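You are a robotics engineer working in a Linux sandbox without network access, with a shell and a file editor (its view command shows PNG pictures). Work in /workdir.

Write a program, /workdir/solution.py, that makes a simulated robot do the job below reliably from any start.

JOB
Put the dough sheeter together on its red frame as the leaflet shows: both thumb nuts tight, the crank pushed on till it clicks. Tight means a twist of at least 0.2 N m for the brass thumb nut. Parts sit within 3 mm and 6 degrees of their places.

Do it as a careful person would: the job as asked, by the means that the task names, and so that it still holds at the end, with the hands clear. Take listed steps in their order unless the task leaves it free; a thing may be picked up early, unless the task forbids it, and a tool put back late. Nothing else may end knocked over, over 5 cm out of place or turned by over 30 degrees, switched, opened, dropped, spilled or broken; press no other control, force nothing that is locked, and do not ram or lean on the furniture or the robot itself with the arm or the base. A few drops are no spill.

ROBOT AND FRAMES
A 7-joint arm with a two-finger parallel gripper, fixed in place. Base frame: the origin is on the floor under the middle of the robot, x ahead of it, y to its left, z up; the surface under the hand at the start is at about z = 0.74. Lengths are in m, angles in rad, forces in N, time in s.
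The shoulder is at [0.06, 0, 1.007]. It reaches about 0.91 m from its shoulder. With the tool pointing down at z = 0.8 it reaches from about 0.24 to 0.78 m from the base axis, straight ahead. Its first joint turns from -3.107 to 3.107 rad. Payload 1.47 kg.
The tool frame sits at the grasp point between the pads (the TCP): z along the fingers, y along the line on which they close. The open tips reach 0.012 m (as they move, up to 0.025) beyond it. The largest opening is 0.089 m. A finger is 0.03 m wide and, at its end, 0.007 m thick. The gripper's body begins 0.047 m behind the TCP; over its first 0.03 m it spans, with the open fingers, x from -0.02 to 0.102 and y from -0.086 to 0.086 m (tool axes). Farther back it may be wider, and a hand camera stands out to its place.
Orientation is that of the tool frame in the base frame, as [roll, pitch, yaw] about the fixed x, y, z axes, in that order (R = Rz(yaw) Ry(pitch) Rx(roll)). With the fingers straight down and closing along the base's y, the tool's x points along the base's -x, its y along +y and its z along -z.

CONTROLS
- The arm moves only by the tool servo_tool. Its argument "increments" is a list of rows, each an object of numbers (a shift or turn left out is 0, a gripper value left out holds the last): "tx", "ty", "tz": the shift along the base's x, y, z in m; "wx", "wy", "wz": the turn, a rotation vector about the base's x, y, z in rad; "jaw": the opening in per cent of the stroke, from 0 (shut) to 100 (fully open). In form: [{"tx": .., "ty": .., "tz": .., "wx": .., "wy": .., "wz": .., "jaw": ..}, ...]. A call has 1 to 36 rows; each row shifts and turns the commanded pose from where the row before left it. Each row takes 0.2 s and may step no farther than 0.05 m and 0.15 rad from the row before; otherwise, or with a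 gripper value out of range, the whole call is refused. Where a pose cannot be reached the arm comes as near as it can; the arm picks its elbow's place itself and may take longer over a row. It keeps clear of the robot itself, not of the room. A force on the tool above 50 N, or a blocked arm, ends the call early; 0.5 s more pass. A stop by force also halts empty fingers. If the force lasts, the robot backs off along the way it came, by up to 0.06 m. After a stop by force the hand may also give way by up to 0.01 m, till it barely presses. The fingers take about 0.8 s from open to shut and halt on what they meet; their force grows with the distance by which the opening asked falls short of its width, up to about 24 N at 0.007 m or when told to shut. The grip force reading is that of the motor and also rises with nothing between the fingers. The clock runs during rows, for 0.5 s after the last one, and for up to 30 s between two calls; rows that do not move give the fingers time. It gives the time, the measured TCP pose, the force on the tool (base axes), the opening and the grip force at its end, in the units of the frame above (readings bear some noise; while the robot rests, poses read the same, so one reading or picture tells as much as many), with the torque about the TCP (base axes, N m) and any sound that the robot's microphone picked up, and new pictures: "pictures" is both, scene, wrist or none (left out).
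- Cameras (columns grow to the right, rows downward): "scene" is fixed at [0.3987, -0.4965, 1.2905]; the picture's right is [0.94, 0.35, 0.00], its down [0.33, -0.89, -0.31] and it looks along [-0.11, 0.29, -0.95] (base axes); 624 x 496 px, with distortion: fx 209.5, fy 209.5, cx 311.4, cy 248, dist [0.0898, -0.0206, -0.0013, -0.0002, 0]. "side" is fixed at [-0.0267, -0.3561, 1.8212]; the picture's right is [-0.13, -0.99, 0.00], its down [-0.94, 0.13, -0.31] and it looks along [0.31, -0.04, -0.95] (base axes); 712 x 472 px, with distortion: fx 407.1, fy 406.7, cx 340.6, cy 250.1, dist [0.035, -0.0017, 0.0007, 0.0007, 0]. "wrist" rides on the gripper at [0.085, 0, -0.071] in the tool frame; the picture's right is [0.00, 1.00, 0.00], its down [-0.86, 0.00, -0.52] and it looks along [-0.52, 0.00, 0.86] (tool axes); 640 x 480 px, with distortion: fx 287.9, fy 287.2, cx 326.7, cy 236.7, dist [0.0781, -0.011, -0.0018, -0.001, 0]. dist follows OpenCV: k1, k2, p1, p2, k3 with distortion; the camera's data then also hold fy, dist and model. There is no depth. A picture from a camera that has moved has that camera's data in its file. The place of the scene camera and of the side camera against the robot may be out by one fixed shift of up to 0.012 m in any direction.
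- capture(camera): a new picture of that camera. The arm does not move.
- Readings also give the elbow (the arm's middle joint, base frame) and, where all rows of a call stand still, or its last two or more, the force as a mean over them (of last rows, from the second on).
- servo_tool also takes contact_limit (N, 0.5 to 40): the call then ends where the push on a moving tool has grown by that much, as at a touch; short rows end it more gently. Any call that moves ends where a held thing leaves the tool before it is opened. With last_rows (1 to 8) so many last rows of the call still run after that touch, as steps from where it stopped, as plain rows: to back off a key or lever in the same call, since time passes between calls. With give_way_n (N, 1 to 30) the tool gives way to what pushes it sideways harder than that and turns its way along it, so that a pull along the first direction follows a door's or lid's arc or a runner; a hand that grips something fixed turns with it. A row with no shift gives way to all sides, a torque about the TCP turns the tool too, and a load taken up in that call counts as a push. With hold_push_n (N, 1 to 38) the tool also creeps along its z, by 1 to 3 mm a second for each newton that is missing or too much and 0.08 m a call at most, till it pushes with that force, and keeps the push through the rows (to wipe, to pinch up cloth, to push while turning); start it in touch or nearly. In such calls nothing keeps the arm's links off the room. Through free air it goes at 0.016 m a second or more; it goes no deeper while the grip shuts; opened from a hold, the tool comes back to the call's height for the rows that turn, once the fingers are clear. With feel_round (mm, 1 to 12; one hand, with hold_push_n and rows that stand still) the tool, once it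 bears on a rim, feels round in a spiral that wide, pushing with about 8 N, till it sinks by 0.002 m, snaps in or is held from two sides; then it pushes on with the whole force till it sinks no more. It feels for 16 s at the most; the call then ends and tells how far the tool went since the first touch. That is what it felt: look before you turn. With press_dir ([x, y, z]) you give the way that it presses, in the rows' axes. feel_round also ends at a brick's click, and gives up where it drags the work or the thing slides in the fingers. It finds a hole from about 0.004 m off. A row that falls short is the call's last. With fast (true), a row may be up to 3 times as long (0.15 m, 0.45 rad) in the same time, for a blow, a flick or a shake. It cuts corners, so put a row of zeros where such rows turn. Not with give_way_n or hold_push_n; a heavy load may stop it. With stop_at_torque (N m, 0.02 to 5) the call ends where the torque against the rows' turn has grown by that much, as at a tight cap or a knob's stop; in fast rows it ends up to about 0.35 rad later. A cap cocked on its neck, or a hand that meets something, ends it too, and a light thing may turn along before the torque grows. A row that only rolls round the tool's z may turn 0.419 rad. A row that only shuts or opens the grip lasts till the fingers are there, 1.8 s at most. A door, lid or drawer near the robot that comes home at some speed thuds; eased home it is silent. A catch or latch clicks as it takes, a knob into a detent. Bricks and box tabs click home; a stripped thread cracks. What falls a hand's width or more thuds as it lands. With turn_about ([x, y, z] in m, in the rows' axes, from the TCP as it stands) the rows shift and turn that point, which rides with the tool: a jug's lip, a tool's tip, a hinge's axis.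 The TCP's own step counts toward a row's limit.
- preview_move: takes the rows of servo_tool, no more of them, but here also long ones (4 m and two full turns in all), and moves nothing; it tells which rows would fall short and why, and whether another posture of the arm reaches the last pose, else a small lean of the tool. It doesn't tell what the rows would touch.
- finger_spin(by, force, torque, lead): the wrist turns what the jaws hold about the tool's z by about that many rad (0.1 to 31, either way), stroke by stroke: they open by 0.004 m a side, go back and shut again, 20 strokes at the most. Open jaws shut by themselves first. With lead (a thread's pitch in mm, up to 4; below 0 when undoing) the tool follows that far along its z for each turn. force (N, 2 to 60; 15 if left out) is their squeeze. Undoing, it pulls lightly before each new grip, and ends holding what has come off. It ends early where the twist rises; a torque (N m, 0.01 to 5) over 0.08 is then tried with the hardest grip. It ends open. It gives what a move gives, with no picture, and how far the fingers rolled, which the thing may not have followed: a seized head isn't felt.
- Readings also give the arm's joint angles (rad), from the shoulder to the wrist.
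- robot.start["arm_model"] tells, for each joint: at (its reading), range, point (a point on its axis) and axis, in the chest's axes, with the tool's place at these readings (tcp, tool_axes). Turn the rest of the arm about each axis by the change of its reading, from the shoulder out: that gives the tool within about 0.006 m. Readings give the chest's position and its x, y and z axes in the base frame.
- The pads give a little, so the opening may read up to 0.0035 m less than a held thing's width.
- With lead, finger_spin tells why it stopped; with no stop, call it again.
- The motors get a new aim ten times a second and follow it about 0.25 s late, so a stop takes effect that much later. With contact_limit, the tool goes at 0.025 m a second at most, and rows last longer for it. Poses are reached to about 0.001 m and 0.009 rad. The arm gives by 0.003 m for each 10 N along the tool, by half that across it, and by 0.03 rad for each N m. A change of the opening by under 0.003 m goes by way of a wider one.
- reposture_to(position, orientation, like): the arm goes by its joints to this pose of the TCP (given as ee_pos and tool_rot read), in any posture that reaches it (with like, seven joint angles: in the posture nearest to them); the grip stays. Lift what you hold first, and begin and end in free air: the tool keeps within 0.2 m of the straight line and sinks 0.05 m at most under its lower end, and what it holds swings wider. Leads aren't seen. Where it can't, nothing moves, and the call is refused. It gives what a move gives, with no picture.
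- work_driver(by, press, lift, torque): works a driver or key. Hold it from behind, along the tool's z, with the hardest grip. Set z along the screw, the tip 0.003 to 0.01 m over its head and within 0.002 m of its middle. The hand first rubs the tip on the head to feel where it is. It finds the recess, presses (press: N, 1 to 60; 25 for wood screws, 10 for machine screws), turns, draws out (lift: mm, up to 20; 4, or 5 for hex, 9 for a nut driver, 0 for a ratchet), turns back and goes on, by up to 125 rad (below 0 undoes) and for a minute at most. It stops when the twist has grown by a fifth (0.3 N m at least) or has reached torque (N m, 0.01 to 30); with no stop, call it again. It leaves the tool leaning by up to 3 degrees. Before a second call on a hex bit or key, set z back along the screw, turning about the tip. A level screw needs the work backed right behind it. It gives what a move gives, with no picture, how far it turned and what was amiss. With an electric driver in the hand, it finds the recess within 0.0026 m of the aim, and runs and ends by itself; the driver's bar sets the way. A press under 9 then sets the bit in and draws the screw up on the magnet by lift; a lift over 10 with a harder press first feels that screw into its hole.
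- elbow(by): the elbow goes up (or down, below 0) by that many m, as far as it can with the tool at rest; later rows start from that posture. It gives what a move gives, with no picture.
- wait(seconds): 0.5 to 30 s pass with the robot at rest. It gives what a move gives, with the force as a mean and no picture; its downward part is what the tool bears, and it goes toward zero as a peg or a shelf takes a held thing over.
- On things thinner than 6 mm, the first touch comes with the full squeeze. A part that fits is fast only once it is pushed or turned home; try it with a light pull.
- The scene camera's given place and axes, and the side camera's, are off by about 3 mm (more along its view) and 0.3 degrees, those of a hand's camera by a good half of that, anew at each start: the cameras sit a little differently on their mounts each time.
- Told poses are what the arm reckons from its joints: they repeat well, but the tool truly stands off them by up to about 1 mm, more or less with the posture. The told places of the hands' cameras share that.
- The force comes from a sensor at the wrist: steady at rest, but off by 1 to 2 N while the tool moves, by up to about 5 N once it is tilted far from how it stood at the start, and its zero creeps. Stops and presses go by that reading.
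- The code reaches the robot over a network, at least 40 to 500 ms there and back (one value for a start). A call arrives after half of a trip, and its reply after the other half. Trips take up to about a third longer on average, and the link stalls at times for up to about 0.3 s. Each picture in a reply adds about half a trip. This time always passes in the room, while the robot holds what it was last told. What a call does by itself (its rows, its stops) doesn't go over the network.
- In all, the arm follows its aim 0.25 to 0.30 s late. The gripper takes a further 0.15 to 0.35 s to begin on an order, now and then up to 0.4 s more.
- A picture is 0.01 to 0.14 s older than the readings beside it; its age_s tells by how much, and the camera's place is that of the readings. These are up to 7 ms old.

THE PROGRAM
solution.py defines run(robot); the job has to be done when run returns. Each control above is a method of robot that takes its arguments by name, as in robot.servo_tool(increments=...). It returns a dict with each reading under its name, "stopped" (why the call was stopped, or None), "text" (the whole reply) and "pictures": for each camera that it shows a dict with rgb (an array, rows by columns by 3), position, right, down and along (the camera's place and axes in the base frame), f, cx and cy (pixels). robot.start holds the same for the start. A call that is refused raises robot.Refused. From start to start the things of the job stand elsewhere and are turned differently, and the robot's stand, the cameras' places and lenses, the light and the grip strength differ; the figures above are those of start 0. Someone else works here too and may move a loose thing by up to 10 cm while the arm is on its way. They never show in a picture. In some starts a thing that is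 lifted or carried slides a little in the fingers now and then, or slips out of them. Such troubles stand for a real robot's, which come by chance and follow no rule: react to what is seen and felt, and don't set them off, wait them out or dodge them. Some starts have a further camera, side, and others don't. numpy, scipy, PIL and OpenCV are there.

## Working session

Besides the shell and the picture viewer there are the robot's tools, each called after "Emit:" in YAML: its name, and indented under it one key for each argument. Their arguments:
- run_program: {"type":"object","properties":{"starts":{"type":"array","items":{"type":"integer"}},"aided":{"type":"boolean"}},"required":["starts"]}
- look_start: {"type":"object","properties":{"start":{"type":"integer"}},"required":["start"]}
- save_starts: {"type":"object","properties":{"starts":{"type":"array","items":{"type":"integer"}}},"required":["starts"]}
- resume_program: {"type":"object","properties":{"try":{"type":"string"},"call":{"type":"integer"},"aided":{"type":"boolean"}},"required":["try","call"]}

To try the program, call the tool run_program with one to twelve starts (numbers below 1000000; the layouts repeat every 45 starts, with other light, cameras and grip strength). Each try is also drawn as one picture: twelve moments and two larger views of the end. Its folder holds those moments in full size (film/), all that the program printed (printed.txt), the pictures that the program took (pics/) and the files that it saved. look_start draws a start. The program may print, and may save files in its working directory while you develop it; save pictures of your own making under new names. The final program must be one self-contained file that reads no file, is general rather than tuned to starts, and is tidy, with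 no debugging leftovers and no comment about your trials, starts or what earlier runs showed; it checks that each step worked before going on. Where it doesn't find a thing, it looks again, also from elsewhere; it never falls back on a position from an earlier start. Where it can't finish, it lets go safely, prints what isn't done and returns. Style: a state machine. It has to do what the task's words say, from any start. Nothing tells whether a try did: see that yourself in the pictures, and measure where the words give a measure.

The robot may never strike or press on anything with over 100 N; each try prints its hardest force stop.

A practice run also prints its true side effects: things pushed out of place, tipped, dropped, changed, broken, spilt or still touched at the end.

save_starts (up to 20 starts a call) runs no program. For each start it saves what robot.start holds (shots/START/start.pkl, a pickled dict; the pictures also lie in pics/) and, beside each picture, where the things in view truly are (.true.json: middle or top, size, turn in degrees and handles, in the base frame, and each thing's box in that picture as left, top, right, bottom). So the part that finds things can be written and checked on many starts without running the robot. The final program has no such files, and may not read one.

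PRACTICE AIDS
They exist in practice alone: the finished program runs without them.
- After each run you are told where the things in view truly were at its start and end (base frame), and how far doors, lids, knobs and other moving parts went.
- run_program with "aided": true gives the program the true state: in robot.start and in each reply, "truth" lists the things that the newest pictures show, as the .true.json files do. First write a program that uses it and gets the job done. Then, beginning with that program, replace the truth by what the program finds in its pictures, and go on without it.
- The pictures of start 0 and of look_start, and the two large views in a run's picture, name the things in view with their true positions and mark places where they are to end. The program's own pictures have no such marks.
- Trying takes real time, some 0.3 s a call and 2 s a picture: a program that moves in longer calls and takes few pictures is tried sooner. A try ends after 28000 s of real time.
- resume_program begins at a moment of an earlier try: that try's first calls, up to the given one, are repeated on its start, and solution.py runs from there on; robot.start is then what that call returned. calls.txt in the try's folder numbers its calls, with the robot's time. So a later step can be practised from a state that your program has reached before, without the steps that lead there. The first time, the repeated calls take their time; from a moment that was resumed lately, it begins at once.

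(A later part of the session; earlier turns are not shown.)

```bash
cd /workdir; cat src/e_scene.py
```

```text
# ---------------------------------------------------------------- the things on the table

STRAIGHT, ACROSS, HALF_TURN = np.eye(4), rot_z(np.pi / 2), rot_z(np.pi)
UPSIDE_DOWN, ON_SIDE, ON_END = rot_x(np.pi), rot_x(np.pi / 2), rot_y(np.pi / 2)
NOTCH_OVER = shift(z=0.02) @ UPSIDE_DOWN


class Kind:
    """What a sort of thing looks like, and how it lies: as laid out (usual), or after a fall (tumbled)."""

    def __init__(self, name, solids, tint, spacing=2.0, period=np.pi, turns=(STRAIGHT,), tumbles=(), raised=0.0):
        self.name, self.shape, self.tint, self.period = name, Shape(solids, spacing), tint, period
        self.usual = [shift(z=raised) @ self.lying(turn) for turn in turns]
        self.tumbled = [self.lying(turn) for turn in (*turns, *tumbles)]

    def lying(self, turn):
        """The pose, so turned, that lies on the table with its middle over the origin."""
        corners = apply(turn, self.shape.corners)
        low, high = corners.min(axis=0), corners.max(axis=0)
        return shift(*(-(low + high)[:2] / 2), TABLE_Z - low[2]) @ turn

    def span_of_yaws(self, lying):
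        """How far the thing, lying so, can be turned before it looks the same again."""
        return max(0.0, self.period - 0.01) if abs(lying[2, 2]) > 0.99 else 2 * np.pi


FRAME = Kind("frame", frame_solids(), "red")
LEAFLET = Kind("leaflet", leaflet_solids(), "any", 5, 2 * np.pi)
REST = Kind("roller rest", rest_solids(), "brown")
TIN = Kind("tin", [rod(2, (0, 0), [(0, 90), (110, 90)], 48)], "green", 5, 0.0)
TRAY = Kind("crumb tray", tray_solids(), "yellow", tumbles=(UPSIDE_DOWN, ON_SIDE, ON_END))
WHITE = Kind("white block", block_solids(20, False), "any", 1, turns=(STRAIGHT, UPSIDE_DOWN), tumbles=(ON_SIDE, ON_END))
BLUE = Kind("blue block", block_solids(31.5, True), "blue", 1, tumbles=(ON_SIDE, ON_END))
DRIVE = Kind("long drive roller", roller_solids(True), "any", period=2 * np.pi, raised=0.0077)
IDLER = Kind("short roller", roller_solids(False), "any", raised=0.0077)
FEED = Kind("feed table", table_solids(), "any", tumbles=(UPSIDE_DOWN, ON_SIDE, ON_END))
BRIDGE = Kind("top bridge", bridge_solids(), "red", tumbles=(UPSIDE_DOWN, rot_x(2.4)))
NUT = Kind("thumb nut", nut_solids(), "yellow", 1, 0.0, tumbles=(UPSIDE_DOWN, ON_SIDE, rot_x(1.0)))
CRANK = Kind("crank", crank_solids(), "any", 1.5, 2 * np.pi, tumbles=(ON_SIDE, inv(ON_SIDE), ON_END))
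DRIVE_END = Shape([rod(0, (0, 0), [(90, 5), (99.6, 5)], 24), roller_solids(True)[-1]], 1)


class Thing:
    """A thing's pose in the base frame and, once it is fitted, its seat on the frame."""

    def __init__(self, kind, place):
        self.kind, self.shape, self.pose = kind, kind.shape, place
        self.seat, self.disturbed = None, False

    @property
    def middle(self):
        return apply(self.pose, self.shape.middle)

    @property
    def lying(self):
        """The pose, brought with its middle over the origin."""
        return shift(*-self.middle[:2]) @ self.pose


class Scene:
    """What is known to stand where, and the search for it in pictures."""

    def __init__(self, views):
        self.things, self.log = [], []
        self.chroma = np.median(np.vstack([v.chroma[(blur(v.steepness, 3) < 4) & v.clear][::20] for v in views]), axis=0)
        self.top, self.bare = np.zeros((2, *MAP_SIZE[::-1]), np.uint8)
        self.map_table(views)

    def merged(self, views, images, z):
        """The mean of the views' images on the table's map."""
        seen = sum(view.from_above(view.clear, z) for view in views)
        return sum(view.from_above(image, z) for view, image in zip(views, images)) / np.maximum(seen, 1)

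    def map_table(self, views):
        """Adds the wide stretches of bare surface to the known table top."""
        bare = self.merged(views, [view.tint("bare", self.chroma) for view in views], TABLE_Z) > 0.6
        bare = cv2.morphologyEx(bare.astype(np.uint8), cv2.MORPH_OPEN, disc(5))
        _, labels, stats, _ = cv2.connectedComponentsWithStats(bare, connectivity=4)
        wide = np.isin(labels, 1 + np.flatnonzero(stats[1:, 4] * MAP_CELL ** 2 > 0.04))
        self.bare[wide] = 1
        if wide.any():
            cv2.fillConvexPoly(self.top, cv2.convexHull(cv2.findNonZero(self.top | wide)), 1)

    def mark_taken(self, spot):
        cv2.circle(self.bare, ((spot[:2] - MAP_CORNER) / MAP_CELL).astype(int).tolist(), 15, 0, -1)

    def placed(self, but=None):
        return [(t.shape, t.pose) for t in self.things if t is not but]

    def blockers(self, thing=None, middle=None):
        """The other things near enough to hide some of this one."""
        middle = thing.middle if middle is None else middle
        return [(t.shape, t.pose) for t in self.things
                if t is not thing and np.linalg.norm(t.middle - middle) < t.shape.radius + 0.18]

    def seeds(self, kind, views, level, most):
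        """Spots where the kind's colour gathers and no known thing accounts for it."""
        images = []
        for view in views:
            image = view.tint(kind.tint, self.chroma)
            for thing in self.things:
                mask = view.silhouette(thing.shape, thing.pose, 4)
                if thing.kind.tint not in ("any", kind.tint):
                    mask &= cv2.dilate(view.tint(thing.kind.tint, self.chroma), disc(2)) + view.dark > 0.2
                    mask |= view.silhouette(thing.shape, thing.pose, 4) & ~view.silhouette(thing.shape, thing.pose)
                image[mask] = 0
            images.append(image)
        width = np.sort(kind.shape.high - kind.shape.low)[1:].mean() / 3.5
        cue = self.merged(views, images, level)
        top = cv2.dilate(self.top, disc(1 if kind.tint == "any" else 10))
        cue = (blur(cue * top, width / MAP_CELL) - 0.8 * blur(cue, 2.5 * width / MAP_CELL)) * top
        rows, columns = np.nonzero((cue == cv2.dilate(cue, disc(3))) & (cue > 0.08))
        order = np.argsort(-cue[rows, columns])[:most]
        return MAP_CORNER + np.c_[columns[order], rows[order]] * MAP_CELL

    def rating(self, kind, T, views, blockers):
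        """How well the pictures bear out such a thing at T: about 0 by chance, up to 0.9."""
        total, shown = 0.0, 0.3
        for view in views:
            edges, share, _ = view.support(kind.shape, T, blockers)
            pixels = view.pixels(apply(T, kind.shape.inner))
            pixels = pixels[view.at(view.clear, pixels)]
            colour = view.at(view.tint(kind.tint, self.chroma), pixels).mean() - 0.5 if len(pixels) else 0.0
            total, shown = total + share * (edges + 0.4 * colour), shown + share
        return total / shown

    def match(self, kind, spot, views, lyings, span=None, yaws=None):
        """The best (rating, pose) for a further thing of this kind round a spot of the table."""
        shape, middle = kind.shape, np.r_[spot[:2], TABLE_Z + 0.02]
        views = [view for view in views if view.covers(middle, shape.radius)]
        views = sorted(views, key=lambda view: np.linalg.norm(view.pixels(middle) - view.centre))[:3]
        step = float(np.clip(shape.radius / 25, 0.0015, 0.006))
        given = yaws is not None
        if not given:
            yaws = np.linspace(0, 2 * np.pi, 2 * round(np.pi * shape.radius / step / 1.7), endpoint=False)
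        tints = [view.tint(kind.tint, self.chroma) for view in views]
        blockers = self.blockers(middle=middle)
        results = [(-np.inf, -1.0, np.eye(4))]
        for lying in lyings:
            grid = grid_of(span or 0.005 + 0.4 * shape.radius, step)
            for other, place in blockers:
                centres = grid + apply(shift(*spot[:2]) @ lying, shape.middle)
                grid = grid[other.depth(apply(inv(place), centres)) < 0]
            if not views or len(grid) == 0:
                continue
            starts = [shift(*spot[:2]) @ rot_z(yaw) @ lying for yaw in yaws if yaw <= kind.span_of_yaws(lying) or given]
            for _, T in scan(shape, starts, views, grid, step, tints)[:3]:
                reach = max(2.0, step * views[0].focal[0] / np.linalg.norm(views[0].eye - middle))
                T = fit(shape, T, views, level_freedom(T), blockers, (reach, reach, 2, 1.5, 1.5))
                supports = [view.support(shape, T, blockers) for view in views]
                results.append((sum(s.rating * s.amount for s in supports), self.rating(kind, T, views, blockers), T))
        top = max(rating for _, rating, _ in results)
        return max((item for item in results if item[1] > top - 0.15), key=first)[1:]

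    def look_closely(self, part, view):
        """The best (rating, pose) for a known part in a close picture; a disturbed one may lie any way up."""
        kind, lyings = part.kind, [part.lying]
        if kind is WHITE and abs(part.pose[2, 2]) > 0.99:
            lyings.append(part.lying @ NOTCH_OVER)
        level = shift(z=lowest(part.shape, part.pose) - TABLE_Z)
        tumbled = [level @ lying for lying in kind.tumbled] if part.disturbed else []
        self.things.remove(part)
        unturned = self.match(kind, part.middle, [view], lyings, 0.008, np.radians(np.arange(-9, 10, 3)))
        turned = self.match(kind, part.middle, [view], lyings + tumbled, 0.015 if tumbled else 0.008)
        self.things.append(part)
        return unturned if unturned[0] > turned[0] - 0.05 else turned

    def search(self, kind, count, views, least):
        """Adds up to count further things of this kind, and gives them."""
        lyings = kind.usual
        level = apply(lyings[0], kind.shape.inner)[:, 2].mean()
        found, tried, spare, reach = [], {}, 3, 0.5
        depth = 0.005 if kind in (REST, DRIVE, IDLER) else 0.0
        while len(found) < count:
            for spot in self.seeds(kind, views, level, count + spare):
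                if all(np.linalg.norm(spot - other) > 0.006 for other in tried):
                    tried[tuple(spot)] = self.match(kind, spot, views, lyings, 0.005 + reach * kind.shape.radius)
            good = {spot: rating for spot, (rating, T) in tried.items()
                    if rating > least and self.has_room(kind, T, depth) and self.on_table(kind, T)}
            if spare < 10 and max(good.values(), default=0) < 0.45:
                spare, reach, tried = 10, 0.8, {}
            elif good:
                self.log.append((kind, sorted(good.values())[::-1]))
                found.append(self.add(kind, tried.pop(max(good, key=good.get))[1]))
            else:
                break
        return found

    def has_room(self, kind, T, depth):
        """Whether such a thing at T would stand clear of the known ones, but for this depth."""
        return not any(gap(kind.shape, T, thing.shape, thing.pose) < -depth or thing.kind is kind
                       and np.linalg.norm(apply(T, kind.shape.middle) - thing.middle) < 0.015 for thing in self.things)

    def on_table(self, kind, T):
        """Whether a thing with no colour of its own lies inside the table's edge, which can look much like it."""
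        cells = ((apply(T, kind.shape.inner)[:, :2] - MAP_CORNER) / MAP_CELL).astype(int)
        columns, rows = np.clip(cells, 0, np.subtract(MAP_SIZE, 1)).T
        return kind.tint != "any" or self.top[rows, columns].mean() > 0.9

    def buried(self, kind, T):
        """The share of such a thing at T that would lie inside known ones."""
        points = apply(T, kind.shape.inner)
        return np.any([t.shape.depth(apply(inv(t.pose), points)) > 0 for t in self.things], axis=0).mean()

    def refresh(self, views, near):
        """Follows the loose things round a spot, where a falling part may have nudged them."""
        for thing in self.things[1:]:
            if thing.seat is None and thing.kind is not LEAFLET and (
                    np.linalg.norm((thing.middle - near)[:2]) < thing.shape.radius + 0.1):
                index = self.things.index(thing)
                del self.things[index]
                rating, place = self.match(thing.kind, thing.middle, views, [thing.lying], 0.02,
                                           np.radians(np.arange(-21, 22, 3)))
                blockers = self.blockers(thing)
                if rating > max(0.3, self.rating(thing.kind, thing.pose, views, blockers) + 0.08):
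                    thing.pose = place
                self.things.insert(index, thing)

    def levels(self, spot):
        """The heights over the table of the surfaces at a spot on which something could lie."""
        heights = np.arange(0.0005, 0.17, 0.001)
        points = np.c_[np.tile(spot[:2], (len(heights), 1)), TABLE_Z + heights]
        solid = np.any([t.shape.depth(apply(inv(t.pose), points)) > -0.0005 for t in self.things], axis=0)
        return [heights[n] - 0.0005 for n in range(len(heights) - 15)
                if (n == 0 or solid[n - 1]) and not solid[n:n + 15].any()]

    def search_fallen(self, kind, views, near):
        """The best (rating, pose) for a thing that lies anyhow, on the table or on other things."""
        def tries(spots):
            for spot in spots:
                lyings = [shift(z=level) @ lying for level in self.levels(spot) for lying in kind.tumbled]
                T = self.match(kind, spot, views, lyings)[1]
                blockers = self.blockers(middle=apply(T, kind.shape.middle))
                loose = fit(kind.shape, T, views, spread(0.005, 0.2), blockers, (5, 4, 3, 3, 2, 2, 1.5, 1.5))
                for place, doubt in ((T, 0.0), (loose, 0.04)):
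                    doubt += 0.0 if self.has_room(kind, place, 0.002) else 0.1
                    if (self.has_room(kind, place, np.inf) and self.buried(kind, place) < 0.2
                            and lowest(kind.shape, place) > TABLE_Z - 0.003):
                        yield self.rating(kind, place, views, blockers) - doubt, place

        level = TABLE_Z + min(kind.shape.high - kind.shape.low) / 2
        spots = np.vstack([self.seeds(kind, views, level + lift, 5) for lift in (0.0, 0.012)])
        spots = [spot for n, spot in enumerate(spots) if all(np.linalg.norm(spot - other) > 0.008 for other in spots[:n])]
        best = max(tries(spots), key=first, default=(0.0, None))
        if best[0] < 0.35 and near is not None:
            spots = near[:2] + grid_of(0.09, 0.008 + 0.55 * kind.shape.radius)[:, :2]
            best = max([best, *tries(spots)], key=first)
        return best

    def add(self, kind, place):
        """Lists a thing; the table round it then counts as free of unknown things."""
        self.things.append(Thing(kind, place))
        cells = cv2.convexHull(((apply(place, kind.shape.corners)[:, :2] - MAP_CORNER) / MAP_CELL).astype(np.int32))
        cv2.fillConvexPoly(self.bare, cells, 1)
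        cv2.polylines(self.bare, [cells], True, 1, round((0.04 + min(kind.shape.high[2], 0.06)) / MAP_CELL))
        self.bare &= self.top
        return self.things[-1]

    def loose(self, kind):
        return [thing for thing in self.things if thing.kind is kind and thing.seat is None]

    def find_parts(self, views):
        """Adds what is still unknown of the things laid out; tells whether all parts are known."""
        counts = {TIN: 1, BRIDGE: 1, TRAY: 1, BLUE: 2, NUT: 2, DRIVE: 1, IDLER: 1, REST: 1, FEED: 2, CRANK: 1, WHITE: 4}
        for kind, count in counts.items():
            if kind is DRIVE:
                self.find_rollers([roller for roller in (DRIVE, IDLER) if not self.loose(roller)], views)
            elif kind is not IDLER:
                self.search(kind, count - len(self.loose(kind)), views, least=0.15 if kind in (TIN, REST) else 0.3)
        return all(len(self.loose(kind)) >= count for kind, count in counts.items() if kind not in (TIN, REST))

    def find_leaflet(self, views, beyond):
        """The leaflet stands somewhere beyond this point, seen from the robot."""
        results = []
        for bearing in heading(beyond) + np.radians([-30, -15, 0, 15, 30]):
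            spot = beyond[:2] + 0.25 * np.array([np.cos(bearing), np.sin(bearing)])
            results.append(self.match(LEAFLET, spot, views, LEAFLET.usual, 0.12,
                                      bearing + np.radians(np.arange(-7, 8, 1.75))))
        rating, T = max(results, key=first)
        self.log.append((LEAFLET, [rating]))
        if rating > 0.3:
            self.add(LEAFLET, T)

    def long_end(self, roller, views):
        """The better (rating, pose) for the drive roller's long end at one end of this roller."""
        options = []
        for T in (roller.pose, roller.pose @ HALF_TURN):
            marks = np.array([view.support(DRIVE_END, T, [(IDLER.shape, T)] + self.blockers(roller)) for view in views])
            options.append((marks[:, 0] @ marks[:, 1] / (marks[:, 1].sum() + 0.3), T))
        return max(options, key=first)

    def find_rollers(self, wanted, views):
        """Finds rollers by their bodies, then tells the long one by its end."""
        rollers = self.search(IDLER, len(wanted), views, least=0.2)
        if DRIVE in wanted and rollers:
            rating, T, roller = max(((*self.long_end(roller, views), roller) for roller in rollers), key=first)
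            self.log.append((DRIVE, [rating]))
            if rating > 0 or len(rollers) == len(wanted):
                self.things.remove(roller)
                self.add(DRIVE, T)
```

```bash
cd /workdir; cat src/f_arm.py; cat dv/log.py; cat dv/stress.py; cat build.py; cat lg.py
```

```text
# ---------------------------------------------------------------- the arm

FULL_OPENING = 0.089
FOLDED = 2.4
DOWN = rot_x(np.pi)


class Trouble(Exception):
    """A step did not go as planned."""


def jaw(opening):
    return float(np.clip(100 * opening / FULL_OPENING, 0, 100))


class Kinematics:
    """The arm's chain, for many postures at once."""

    def __init__(self, start):
        model = start["arm_model"]
        chest = pose(start["chest position"])
        chest[:3, :3] = np.array(start["chest axes"]).T
        self.zero = np.array(model["at"])
        self.points = apply(chest, model["point"])
        self.axes = np.array([chest[:3, :3] @ unit(a) for a in model["axis"]])
        self.tool = pose(model["tcp"])
        self.tool[:3, :3] = Rotation.from_matrix(np.array(model["tool_axes"]).T).as_matrix()
        self.tool = chest @ self.tool
        self.shoulder = self.points[0]
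        self.limits = np.array(model["range"]) + [0.12, -0.12]
        self.limits[3], self.limits[4] = (0.72, 3.13), (-4.7, 4.7)

    def forward(self, q):
        """The tool's poses, and each joint's place and axis."""
        T = np.tile(np.eye(4), (len(q), 1, 1))
        link = T.copy()
        points, axes = [], []
        for j in range(7):
            points.append(T[:, :3, :3] @ self.points[j] + T[:, :3, 3])
            axes.append(T[:, :3, :3] @ self.axes[j])
            link[:, :3, :3] = Rotation.from_rotvec(np.outer(q[:, j] - self.zero[j], self.axes[j])).as_matrix()
            link[:, :3, 3] = self.points[j] - link[:, :3, :3] @ self.points[j]
            T = T @ link
        return T @ self.tool, np.stack(points, axis=1), np.stack(axes, axis=1)

    def natural(self, targets):
        """A first guess with the elbow up."""
        wrist = targets[:, :3, 3] - 0.25 * targets[:, :3, 2] - self.shoulder
        bearing = np.arctan2(wrist[:, 1], wrist[:, 0])
        side = np.c_[-np.sin(bearing), np.cos(bearing), 0 * bearing]
        q = np.tile([0, 0.3, 0, 1.7, 0, 1.1, 0], (len(targets), 1))
        q[:, 0] = bearing
        q[:, 6] = np.arctan2(-np.sum(targets[:, :3, 0] * side, axis=1), -np.sum(targets[:, :3, 1] * side, axis=1))
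        return q

    def solve(self, targets):
        """Joint angles for each pose, and whether they reach it; the wrist turns over only where it has to."""
        targets = np.array(targets)
        guess = self.natural(targets)
        q, reached = self.refine(targets, guess)
        tucked = np.flatnonzero((q[:, 3] > FOLDED) & ((q[:, 5] < 0.1) | ~reached) & (np.abs(guess[:, 6]) > 1.5))
        if len(tucked):
            guess[:, 1:] = np.c_[np.tile([-0.1, 0, 2.8, np.pi, 0.4], (len(q), 1)), wrap(guess[:, 6] - np.pi)]
            other, works = self.refine(targets[tucked], guess[tucked])
            q[tucked[works]], reached[tucked[works]] = other[works], True
        q[:, 4] = wrap(q[:, 4])
        return q, reached

    def refine(self, targets, q):
        ease = np.array([1, 1, 0.15, 1, 1, 1, 1])
        for _ in range(30):
            T, points, axes = self.forward(q)
            turn = Rotation.from_matrix(targets[:, :3, :3] @ T[:, :3, :3].transpose(0, 2, 1)).as_rotvec()
            error = np.c_[targets[:, :3, 3] - T[:, :3, 3], 0.3 * turn]
            reached = np.linalg.norm(error, axis=1) < 5e-4
            if reached.all():
                break
            J = np.concatenate([np.cross(axes, T[:, None, :3, 3] - points), 0.3 * axes], axis=2) * ease[:, None]
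            square = J.transpose(0, 2, 1) @ J + 1e-4 * np.eye(6)
            step = (J @ np.linalg.solve(square, error[..., None]))[..., 0] * ease
            step *= 0.4 / np.maximum(0.4, np.abs(step).max(axis=1, keepdims=True))
            q = np.clip(q + step, self.limits[:, 0], self.limits[:, 1])
        return q, reached


class Arm:
    """Moves the tool, and keeps the last readings."""

    def __init__(self, robot):
        self.robot = robot
        self.chain = Kinematics(robot.start)
        self.reply = self.earlier = robot.start
        self.camera_error, self.bias = np.eye(4), np.eye(4)
        self.sounds = ""

    @property
    def tool(self):
        T = pose(self.reply["ee_pos"] + self.bias[:3, 3])
        T[:3, :3] = self.bias[:3, :3] @ Rotation.from_euler("xyz", self.reply["tool_rot"]).as_matrix()
        return T

    def match_readings(self, views):
        """Finds the small bias, in base axes, by which the tool's readings stand off those of its camera."""
        unmount = inv(views[0].told) @ views[0].tool
        terms = np.vstack([np.c_[view.tool[:3, :3], np.eye(3)] for view in views])
        gaps = np.vstack([np.c_[(view.told @ unmount - view.tool)[:3, 3], rotvec_of(view.told @ unmount @ inv(view.tool))]
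                          for view in views])
        self.bias = pose(*np.linalg.lstsq(terms, gaps, rcond=0.02)[0][3:].T) @ self.bias

    @property
    def joints(self):
        return np.array(self.reply["joint angles"])

    @property
    def opening(self):
        return self.reply["gripper_width"]

    @property
    def twist(self):
        """The torque on the tool about the upright."""
        return self.reply["ft_torque"][2]

    def call(self, control, **arguments):
        """Runs a control of the robot; tells why it was stopped, or None."""
        self.earlier, self.reply = self.reply, control(**arguments)
        self.sounds += "".join(line for line in self.reply["text"].splitlines() if line.startswith("heard"))
        return self.reply["stopped"]

    def send(self, rows, **options):
        return self.call(self.robot.servo_tool, increments=rows, **options)

    def follow(self, poses, step=0.045, opening=None, still=0, picture=False, **options):
        """Goes through the poses in straight lines, with rows of up to step; tells why it was stopped, or None."""
        rows, last = [], self.tool
        for target, length in zip(poses, np.broadcast_to(step, len(poses))):
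            offset, turn = target[:3, 3] - last[:3, 3], rotvec_of(target @ inv(last))
            count = int(np.ceil(max(np.linalg.norm(offset) / length, np.linalg.norm(turn) / 0.145, 1e-6)))
            row = dict(zip(("tx", "ty", "tz", "wx", "wy", "wz"), (np.r_[offset, turn] / count).tolist()))
            rows += [dict(row) for _ in range(count)]
            last = target
        rows += [{"tx": 0.0} for _ in range(still)]
        if opening is not None:
            rows[0]["jaw"] = jaw(opening)
        for done in range(0, len(rows), 36):
            shoot = picture and done + 36 >= len(rows)
            stopped = self.send(rows[done:done + 36], pictures="wrist" if shoot else "none", **options)
            if stopped:
                return stopped
        return None

    def set_opening(self, opening):
        self.send([{"jaw": jaw(opening)}])

    def spin(self, **options):
        """Turns what is between the fingers; tells why that was stopped, or None."""
        return self.call(self.robot.finger_spin, **options)

    def rise_to(self, height, step=0.02):
        self.follow([moved(self.tool, max(0.0, height - self.tool[2, 3]) * UP)], step=step)

    def raise_elbow(self):
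        """Brings the elbow back up where it has sagged sideways."""
        elbows = self.chain.forward(np.array([self.chain.solve([self.tool])[0][0], self.joints]))[1][:, 3]
        if np.linalg.norm(elbows[0] - elbows[1]) > 0.05:
            try:
                self.call(self.robot.elbow, by=0.3)
            except self.robot.Refused:
                pass

    def reposture(self, target):
        """Goes by the joints into the elbow-up posture, where the arm finds a way."""
        try:
            self.call(self.robot.reposture_to, position=target[:3, 3].tolist(),
                      orientation=Rotation.from_matrix(target[:3, :3]).as_euler("xyz").tolist(),
                      like=self.chain.solve([target])[0][0].tolist())
        except self.robot.Refused:
            pass

    def straighten(self):
        """Goes back into the elbow-up posture, high over the table, if the arm has swung out of it."""
        if np.abs(self.chain.solve([self.tool])[0][0] - self.joints).max() > 1.2 or self.joints[5] < 0.2:
            self.rise_to(TABLE_Z + 0.36)
            self.reposture(shift(*self.chain.shoulder[:2]) @ rot_z(heading(self.tool[:3, 3])) @ shift(0.42, 0, 1.1) @ DOWN)

    def view(self):
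        """The hand camera's picture from the present pose."""
        if "wrist" not in self.reply["pictures"]:
            self.follow([], still=1, picture=True)
        return View(self.reply["pictures"]["wrist"], self.camera_error, self.tool, self.opening)
import pickle,time,traceback
np.set_printoptions(precision=2,suppress=True,linewidth=200)
LOG=open('log.txt','w')
def say(*a):
    _print(*[round(x,2) if isinstance(x,float) else (np.array(x) if isinstance(x,tuple) and x and isinstance(x[0],float) else x) for x in a],file=LOG,flush=True)
DUMP=[]; CALLS=[0]; SHOTS=[]
class Spy:
    def __init__(s,r): s.r=r; s.start=r.start; s.Refused=r.Refused
    def __getattr__(s,n):
        def call(**k):
            r=getattr(s.r,n)(**k); CALLS[0]+=1
            rows=k.get('increments',[]); o={a:b for a,b in k.items() if a not in('increments','pictures','position','orientation','like')}
            if 'ee_pos' in r:
                extra=[l for l in r['text'].split('\n') if l.split(':')[0] not in ('t','ee_pos','tool_rot','wrist_force','mean force','ft_torque','gripper_width','finger_force','joint angles','elbow','chest position','chest axes',"joints allow a turn about the tool's z of")]
                say(f"   #{CALLS[0]} t{r['t']} {n[:5]}{len(rows)}",o or '',np.array(r['ee_pos'])*1000,'F',np.array(r['wrist_force']),'M',np.array(r['ft_torque']),f"w{r['gripper_width']*1000:.1f}",'q357',np.array(r['joint angles'])[2::2],'el',round(r['elbow'][2],2),'PIC' if r['pictures'] else '',' | '.join(extra).replace('the force on the tool changed by as much as was asked; the commanded pose now lies on the row\'s line, as far along as the tool got','TOUCH')[:400])
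            return r
        return call
Job.note=lambda self,*a: say('  ',*a)
_view=Arm.view
def view(self):
    v=_view(self); v.call=CALLS[0]; SHOTS.append(v)
    DUMP.append(dict(call=v.call,pic=self.reply['pictures']['wrist'],tool=self.tool,opening=self.opening)); return v
Arm.view=view
def draw(job,v,name):
    im=np.clip(v.image,0,255).astype(np.uint8)
    for t in job.scene.things:
        if t.kind in (LEAFLET,TIN) or v.covers(t.middle,t.shape.radius) or t is job.part:
            for p in v.outline(t.shape,t.pose,job.scene.blockers(t),500)[1]: im[int(p[1]+.5),int(p[0]+.5)]=(0,255,255) if t is job.part else (0,255,0)
    cv2.putText(im,name,(5,20),0,0.6,(255,255,0),2); cv2.imwrite(f'v_{name}.jpg',im[...,::-1],[1,92])
STOP=globals().get('STOP')
KINDS={k.name:k for k in (FRAME,LEAFLET,REST,TIN,TRAY,WHITE,BLUE,DRIVE,IDLER,FEED,BRIDGE,NUT,CRANK)}
def plain(x):
    if hasattr(x,'_fields'): return (type(x).__name__,[plain(y) for y in x])
    return x
def named(x):
    if isinstance(x,tuple): return globals()[x[0]](*[named(y) for y in x[1]])
    return x
def freeze(job,state):
    th=job.scene.things
    return dict(state=state and state.__name__,things=[(t.kind.name,t.pose,t.seat) for t in th],part=th.index(job.part) if job.part in th else None,chroma=job.scene.chroma,top=np.packbits(job.scene.top),bare=np.packbits(job.scene.bare),
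        steps=[s.seats for s in job.steps],plan=plain(job.plan),place=plain(job.place),held=job.held,err=job.arm.camera_error,bias=job.arm.bias,chain=job.arm.chain.__dict__)
def thaw(job,d):
    sc=job.scene=Scene.__new__(Scene); sc.log=[]; sc.things=[]; sc.chroma=d['chroma']; sc.top=np.unpackbits(d['top']).reshape(MAP_SIZE[::-1])
    sc.bare=np.unpackbits(d.get('bare',d['top'])).reshape(MAP_SIZE[::-1]); job.frame_seen=True
    for n,p,s in d['things']: sc.add(KINDS[n],p).seat=s
    job.arm.chain.__dict__.update(d['chain']); job.arm.bias=d.get('bias',np.eye(4))
    job.frame=sc.things[0]; job.planner=Planner(job.arm.chain,sc); job.part=sc.things[d['part']] if d['part'] is not None else None
    job.steps=job.steps[-len(d['steps']):]
    for s,seats in zip(job.steps,d['steps']): s.seats=seats
    job.plan,job.place,job.held,job.arm.camera_error=named(d['plan']),named(d['place']),d['held'],d['err']
    return getattr(job,globals().get('STATE') or d['state'])
_print=print
def print(*a): say('!!',*a); _print(*[str(x)[:150] for x in a])
def run(robot):
    if 'FROZEN' in globals() and 'arm_model' not in robot.start: robot.start['arm_model']=FROZEN['model']
    job=Job(Spy(robot)); state=thaw(job,FROZEN) if 'FROZEN' in globals() else job.survey; CALLS[0]=globals().get('CALL0',0); t0=time.process_time()
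    try:
        while state:
            name=state.__name__
            say(f'== {name} {job.step.kind.name if job.steps else ""} cpu{time.process_time()-t0:.0f} MB{__import__("resource").getrusage(0).ru_maxrss//1024}')
            state=job.advance(state) if hasattr(job,'advance') else state()
            if name=='survey':
                say('cam',twist_of(job.arm.camera_error)*1000,' '.join(f"{k.name.replace(' ','')[:5]}{r[0]*100:.0f}" for k,r in job.scene.log))
            if name in('choose','approach') and job.plan:
                p=job.plan; say(f'   plan {p.cost:.1f} grasp {p.grasp.cost:.1f} pick {p.pick.cost:.1f} tilt {np.degrees(tilt_of(p.pick.tool)):.0f} open {p.pick.opening*1000:.0f} place {p.place.cost:.1f} tilt {np.degrees(tilt_of(p.place.tool)):.0f}')
            if name in ('choose','align') and job.plan: pickle.dump(freeze(job,state),open(f'st_{CALLS[0]}.pkl','wb'))
            if SHOTS and job.scene:
                for v in (SHOTS if name in('survey','find','review') else SHOTS[-1:]): draw(job,v,f'{v.call:03d}_{name}')
                SHOTS.clear()
                DUMP[-1].update(state=name,err=job.arm.camera_error,things=[(t.kind.name,t.pose,t.seat,t is job.part) for t in job.scene.things],held=job.held,grasp=job.plan and tuple(job.plan.grasp))
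            if STOP and STOP(job,state) or job.setbacks>globals().get('SB',7): break
    except Exception:
        say(traceback.format_exc()); print(traceback.format_exc()[-100:])
        if SHOTS and job.scene: draw(job,SHOTS[-1],f'{SHOTS[-1].call:03d}_error')
    pickle.dump(DUMP,open('dump.pkl','wb'))
    print('left:',[(s.kind.name,len(s.seats)) for s in job.steps][:2])
# development only: lets parts go in mid-carry, and skips the spinning
SB=9
RNG=[None]; DROPPED=set(); ARMED=[False]
PDROP=globals().get('PDROP',{})
_travel=Job.travel
def travel(self,target,opening=None,picture=False):
    if RNG[0] is None: RNG[0]=np.random.default_rng(int(abs(self.frame.pose[0,3])*1e6)) if self.frame else None
    key=(len(self.steps),len(self.step.seats))
    if self.held is not None and self.place.goal.seat is not None and key not in DROPPED:
        DROPPED.add(key); ARMED[0]=RNG[0].random()<PDROP.get(self.part.kind.name,0.4)
    try: _travel(self,target,opening,picture)
    finally: ARMED[0]=False
Job.travel=travel
_send=Arm.send
def send(self,rows,**options):
    if ARMED[0] and len(rows)>=6:
        ARMED[0]=False; i=int(RNG[0].integers(0,len(rows)-4)); n=len(rows)
        rows=[dict(r) for r in rows[:i+5]]; rows[i]['jaw']=jaw(self.opening+0.012); options['pictures']='none'
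        _send(self,rows,**options); return f'TEST DROP {i}/{n}'
    return _send(self,rows,**options)
Arm.send=send
def tighten(self):
    self.move([moved(self.round_nut(), 0.003 * UP)], step=0.003, still=1, contact_limit=6)
    self.withdraw(); return self.tick_off
Job.tighten=tighten
import glob,sys
s=''.join(open(f).read() for f in sorted(glob.glob('/workdir/src/*.py')))
open('/workdir/prog.py','w').write(s)
for f in sys.argv[1:]: s+='\n'+open(f).read()
open('/workdir/solution.py','w').write(s)
# lg.py RUN [from-pattern] [n lines] : compact log
import sys,glob,re
f=sorted(glob.glob(f'/workdir/runs/{sys.argv[1]}*/log.txt'))
mode=sys.argv[2] if len(sys.argv)>2 else ''
for p in f:
    L=open(p).read().split('\n'); print('#####',p.split('/')[-2])
    L=[re.sub(r'\s+',' ',l).replace('[ ','[').replace('; the commanded pose is now the measured one','').replace('contact_limit','cl').replace("'",'') for l in L]
    if mode in('','s'):
        out=[];cur=''
        for l in L:
            if l.startswith('== choose') : out.append(cur); cur=''
            elif l.startswith('== approach'): cur+=' '+l[12:].split(' cpu')[0]+':'
            elif l.startswith(' plan') and 'plan' not in cur: cur+=' plan'+re.sub(r'grasp |pick |place |open \d+ |tilt ',lambda m:{'g':'g','p':'p','o':'','t':'/'}[m.group(0)[0]],l[5:]).replace(' /','/')
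            elif l.startswith(' look'): cur+=' L'+l.split()[1]
            elif l.startswith(' held'): cur+=' H'+l.split()[1]
            elif l.startswith((' lower',' felt',' spun',' leant')): cur+=' '+l.split()[0]+str([round(float(x),1) for x in re.findall(r'-?\d+\.?\d*',l)][:3]).replace(' ','')
            elif l.startswith(' check'): X=[float(x) for x in re.findall(r'-?\d+\.?\d*',l)]; cur+=f' C{X[0]}/{X[1]},{sum(x*x for x in X[2:5])**.5:.1f}mm,{sum(x*x for x in X[5:8])**.5:.0f}'
            elif l.startswith(('!!','cam',' sides','== find','== recover','== set_down','== finish','== give')) or 'Error' in l or 'File' in l: cur+=" "+re.sub(r" cpu\d+ MB\d+","",l)[:110]
            elif 'heard' in l: cur+=' '+l.split()[0]+re.search(r'heard: [^|]*',l).group(0)
            if 'passed its limit' in l: cur+=' '+l.split()[0]+'FORCESTOP'
        print('\n'.join(out+[cur]))
    else:
        a,b=map(int,mode.split('-')); on=False
        for l in L:
            m=re.match(r' #(\d+) ',l)
            if m: on=a<=int(m.group(1))<=b
            if on: print(re.sub(r'q357 \S+ \S+ \S+ el \S+','',l)[:420] if len(sys.argv)<4 else l[:420])
```

```bash
cd /workdir; ls runs | tail; python3 lg.py '038_start48' | tail -60; cat src/c_models.py
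```

```text
036_start17
036_start18
036_start19
037_start17
038_start45
038_start46
038_start48
038_start51
038_start53
038_start62
##### 038_start48
 cam [-1.41 -0.16 0.7 1.06 1.16 1.93] frame53 leafl47 tin25 topbr63 crumb56 blueb53 blueb48 thumb69 thumb59 sho
  sides [inf 6.51]
 plan 2.6 g1.3 p0.7/0 p0.7/0 crumb tray: L0.58 H0.42 H0.48 H0.44 leant[0.3,0.0,3.3] lower[-0.5,0.3,0.2] C0.59/0.64,2.0mm,5
 plan 2.3 g1.3 p0.1/10 p0.9/10 white block: L0.58 H0.58 H0.6 H0.59 lower[-0.3,0.6,-0.3] C0.42/0.41,3.6mm,16 C0.44/0.44,0.6mm,8
 plan 3.7 g1.3 p0.9/10 p1.6/10 white block: L0.56 !! white block, grasp: the fingers did not close on the part == recover white block
 plan 3.7 g1.3 p0.9/10 p1.6/10 white block: L-0.35 !! white block, approach: it is not where it was == recover white block == find white block
 plan 6.7 g1.3 p4.2/30 p1.3/30 white block: L0.43 !! white block, grasp: stopped in row 5: the force on the tool changed by as much as was asked; the commanded  == recover white block
 plan 6.7 g1.3 p4.2/30 p1.3/30 white block: L0.45 H0.49 H0.55 H0.58 lower[0.6,0.3,-0.1] C0.48/0.48,1.3mm,16
 plan 0.8 g0.0 p0.1/0 p0.7/12 long drive roller: L0.41 H0.48 #103heard: thud !! long drive roller, carry: TEST DROP 9/14 == recover long drive roller == find long drive roller
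 plan 5.1 g2.3 p2.3/32 p0.5/12 long drive roller: L0.51 H0.44 H0.44 H0.43 lower[-0.3,-0.3,0.6] C0.44/0.47,0.9mm,34
 plan 0.7 g0.4 p0.1/10 p0.2/10 blue block: L0.59 H0.57 H0.52 H0.49 lower[0.5,0.1,-0.3] C0.44/0.44,0.6mm,11
 plan 1.2 g0.7 p0.3/10 p0.2/10 blue block: L0.57 H0.54 #145heard: thud !! blue block, carry: TEST DROP 1/12 == recover blue block == find blue block
 plan 1.0 g0.7 p0.1/10 p0.2/10 blue block: L0.58 H0.56 H0.47 H0.37 lower[0.5,-0.2,0.1] C0.35/0.36,9.8mm,44 C0.41/0.41,0.2mm,10
 plan 0.1 g0.0 p0.1/0 p0.0/0 short roller: L0.32 H0.44 !! short roller, carry: TEST DROP 1/14 == recover short roller == find short roller == find short roller == find short roller
 !! short roller, choose: the hand finds no way to take it == recover short roller == find short roller
 !! short roller, choose: the hand finds no way to take it == recover short roller == find short roller
 !! short roller, choose: the hand finds no way to take it == recover short roller == find short roller
 !! short roller, choose: the hand finds no way to take it == recover short roller == find short roller == find short roller == find short roller
 !! short roller, choose: the hand finds no way to take it == recover short roller == find short roller
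 !! short roller, choose: the hand finds no way to take it == recover short roller == find short roller
 !! short roller, choose: the hand finds no way to take it == recover short roller == find short roller
 !! short roller, choose: the hand finds no way to take it == recover short roller == find short roller
 !! short roller, choose: the hand finds no way to take it !! left: [(short roller, 1), (white block, 2)]


def frame_solids():
    post = prism([(12.6, 43.8), (33.9, 43.8), (33.9, 116), (15.1, 116), (12.6, 111)], 0, (74.1, 85.9))
    fence = (11.8, 18.4)
    quarter = [post, box((65.8, 68.5), (19.3, 81), fence), box((52.3, 65.8), (19.3, 21.9), fence),
               box((52.3, 65.8), (78.3, 81), fence)]
    half = mirrored(quarter, 1, -1, 1) + [
        box((74.1, 85.9), (-33.9, 33.9), (11.8, 43.8)), box((56.7, 59.4), (-13.7, 13.7), fence),
        rod(2, (80, -23), [(116, 3), (138.7, 3), (139.6, 2.2)], 16)]
    return mirrored(half, -1, -1, 1) + [box((-109.6, 109.6), (-87.7, 87.7), (0, 11.8))]


def block_solids(height, notch_below):
    """An H-shaped block that rides on the posts, with a half-round notch on top."""
    angles = np.linspace(0, np.pi / 2, 5)
    ys, deep = 5.5 * np.sin(angles), 5.5 * np.cos(angles)
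    top, foot = height - 0.1 - deep, 0.1 + deep * notch_below
    zs = (0.1, height - 0.1)
    half = [prism([(ys[i], foot[i]), (ys[i + 1], foot[i + 1]), (ys[i + 1], top[i + 1]), (ys[i], top[i])],
                  0, (-10.55, 10.55)) for i in range(4)]
    half += [box((-10.55, 10.55), (5.5, 12), zs)] + mirrored([box((6.67, 10.55), (12, 16.9), zs)], -1, 1, 1)
    return mirrored(half, 1, -1, 1)


def tray_solids():
    walls = [box((-55.3, 55.3), (14.9, 17.3), (0, 17.9)), box((52.9, 55.3), (-14.9, 14.9), (0, 17.9))]
    return mirrored(walls, -1, -1, 1) + [box((-52.9, 52.9), (-14.9, 14.9), (0, 2))]


def roller_solids(drive):
    solids = [rod(0, (0, 0), [(-a, r), (b, r)], 24) for a, b, r in
              ((59.5, 59.5, 15), (67.4, 67.4, 8), (93.6, 99.6 if drive else 93.6, 5))]
    return solids + [rod(0, (0, 0), [(99.6, 3.7), (115.4, 3.7)], 24)] * drive


def rest_solids():
    chocks = [box((43.5, 53.4), ys, (7.7, 16)) for ys in ((16, 22), (50, 56))]
    return [box((-59.8, 59.8), (-65.6, 65.6), (0, 7.7))] + mirrored(mirrored(chocks, -1, 1, 1), 1, -1, 1)


def table_solids():
    return mirrored([box((62.2, 64.8), (-26.8, 26.8), (0, 82.3))], -1, 1, 1) + [
        box((-62.2, 62.2), (-26.5, 26.5), (50.6, 65.4))]


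def bridge_solids():
    hole = rod(2, (80, -23), [(7.8, 3.6), (8.05, 3.6)], 12)
    return [box((-93.8, 93.8), (-31.9, 31.9), (0, 7.8)), box((-34.3, 34.3), (-8.5, 8.5), (7.8, 29.8))] + mirrored(
        [hole], -1, -1, 1)


def nut_solids():
    return [rod(2, (0, 0), [(6, 12.85), (16, 12.85), (16.9, 12)], 32), rod(2, (0, 0), [(0.25, 9), (6, 9)], 20),
            rod(2, (0, 0), [(0, 3.85), (17.15, 3.85)], 16)]


def crank_solids():
    """The hub's socket opens downward at the origin."""
    return [rod(2, (0, 0), [(0, 10.8), (16.3, 10.8)]), rod(2, (40, 0), [(0, 10), (16.3, 10)]),
            box((-9.6, 50.3), (-9.3, 9.3), (16.3, 25.4)), rod(2, (40, 0), [(25.4, 6.3), (30, 9), (58, 9), (62, 6.1)])]


def leaflet_solids():
    """The sheet leans back from its lower edge, which lies along y."""
    return [prism([(0, 2), (148.5, 259.2), (149.5, 258.7), (1, 1.5)], 1, (-210, 210))]


def fingertip(opening):
    """How far the tips reach beyond the tool's origin at this opening."""
    return float(np.interp(opening, [0.02, 0.035, 0.045, 0.062, 0.075, 0.089],
                           [0.025, 0.0242, 0.023, 0.0199, 0.0166, 0.0122]))


@functools.cache
def fingers_shape(opening_mm):
    pad, tip = opening_mm / 2, fingertip(opening_mm * MM) / MM
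    outline = [(-11, tip), (11, tip), (15, tip - 4), (15, tip - 43), (-15, tip - 43), (-15, tip - 4)]
    elbow = min(pad + 44, 86)
    finger = [prism(outline, 1, (pad, pad + 6.8)), box((-9, 9), (pad + 6.8, pad + 13), (tip - 43, tip - 19)),
              prism([(pad, tip - 42), (pad + 16, tip - 41), (elbow, tip - 66), (elbow, -80), (35, -95),
                     (10, -70)], 0, (-17, 17))]
    return Shape(mirrored(finger, 1, -1, 1), spacing=4)


def fingers_at(opening):
    """The fingers at this opening, in tool axes."""
    return fingers_shape(round(opening / MM))


HAND_BODY = Shape([box((-20, 30), (-36, 36), (-46, -77)),
                   np.vstack([box((-20, 20), (-40, 40), (-70,)), box((-40, 40), (-52, 52), (-110, -150))]),
                   box((66, 102), (-25, 25), (-97, -55)), box((-56, -34), (-26, 26), (-128, -72)),
                   prism([(30, -130), (40, -130), (80, -88), (70, -84)], 1, (-6, 6)),
                   rod(2, (0, 0), [(-290, 55), (-150, 50)], 8)], spacing=6)
```

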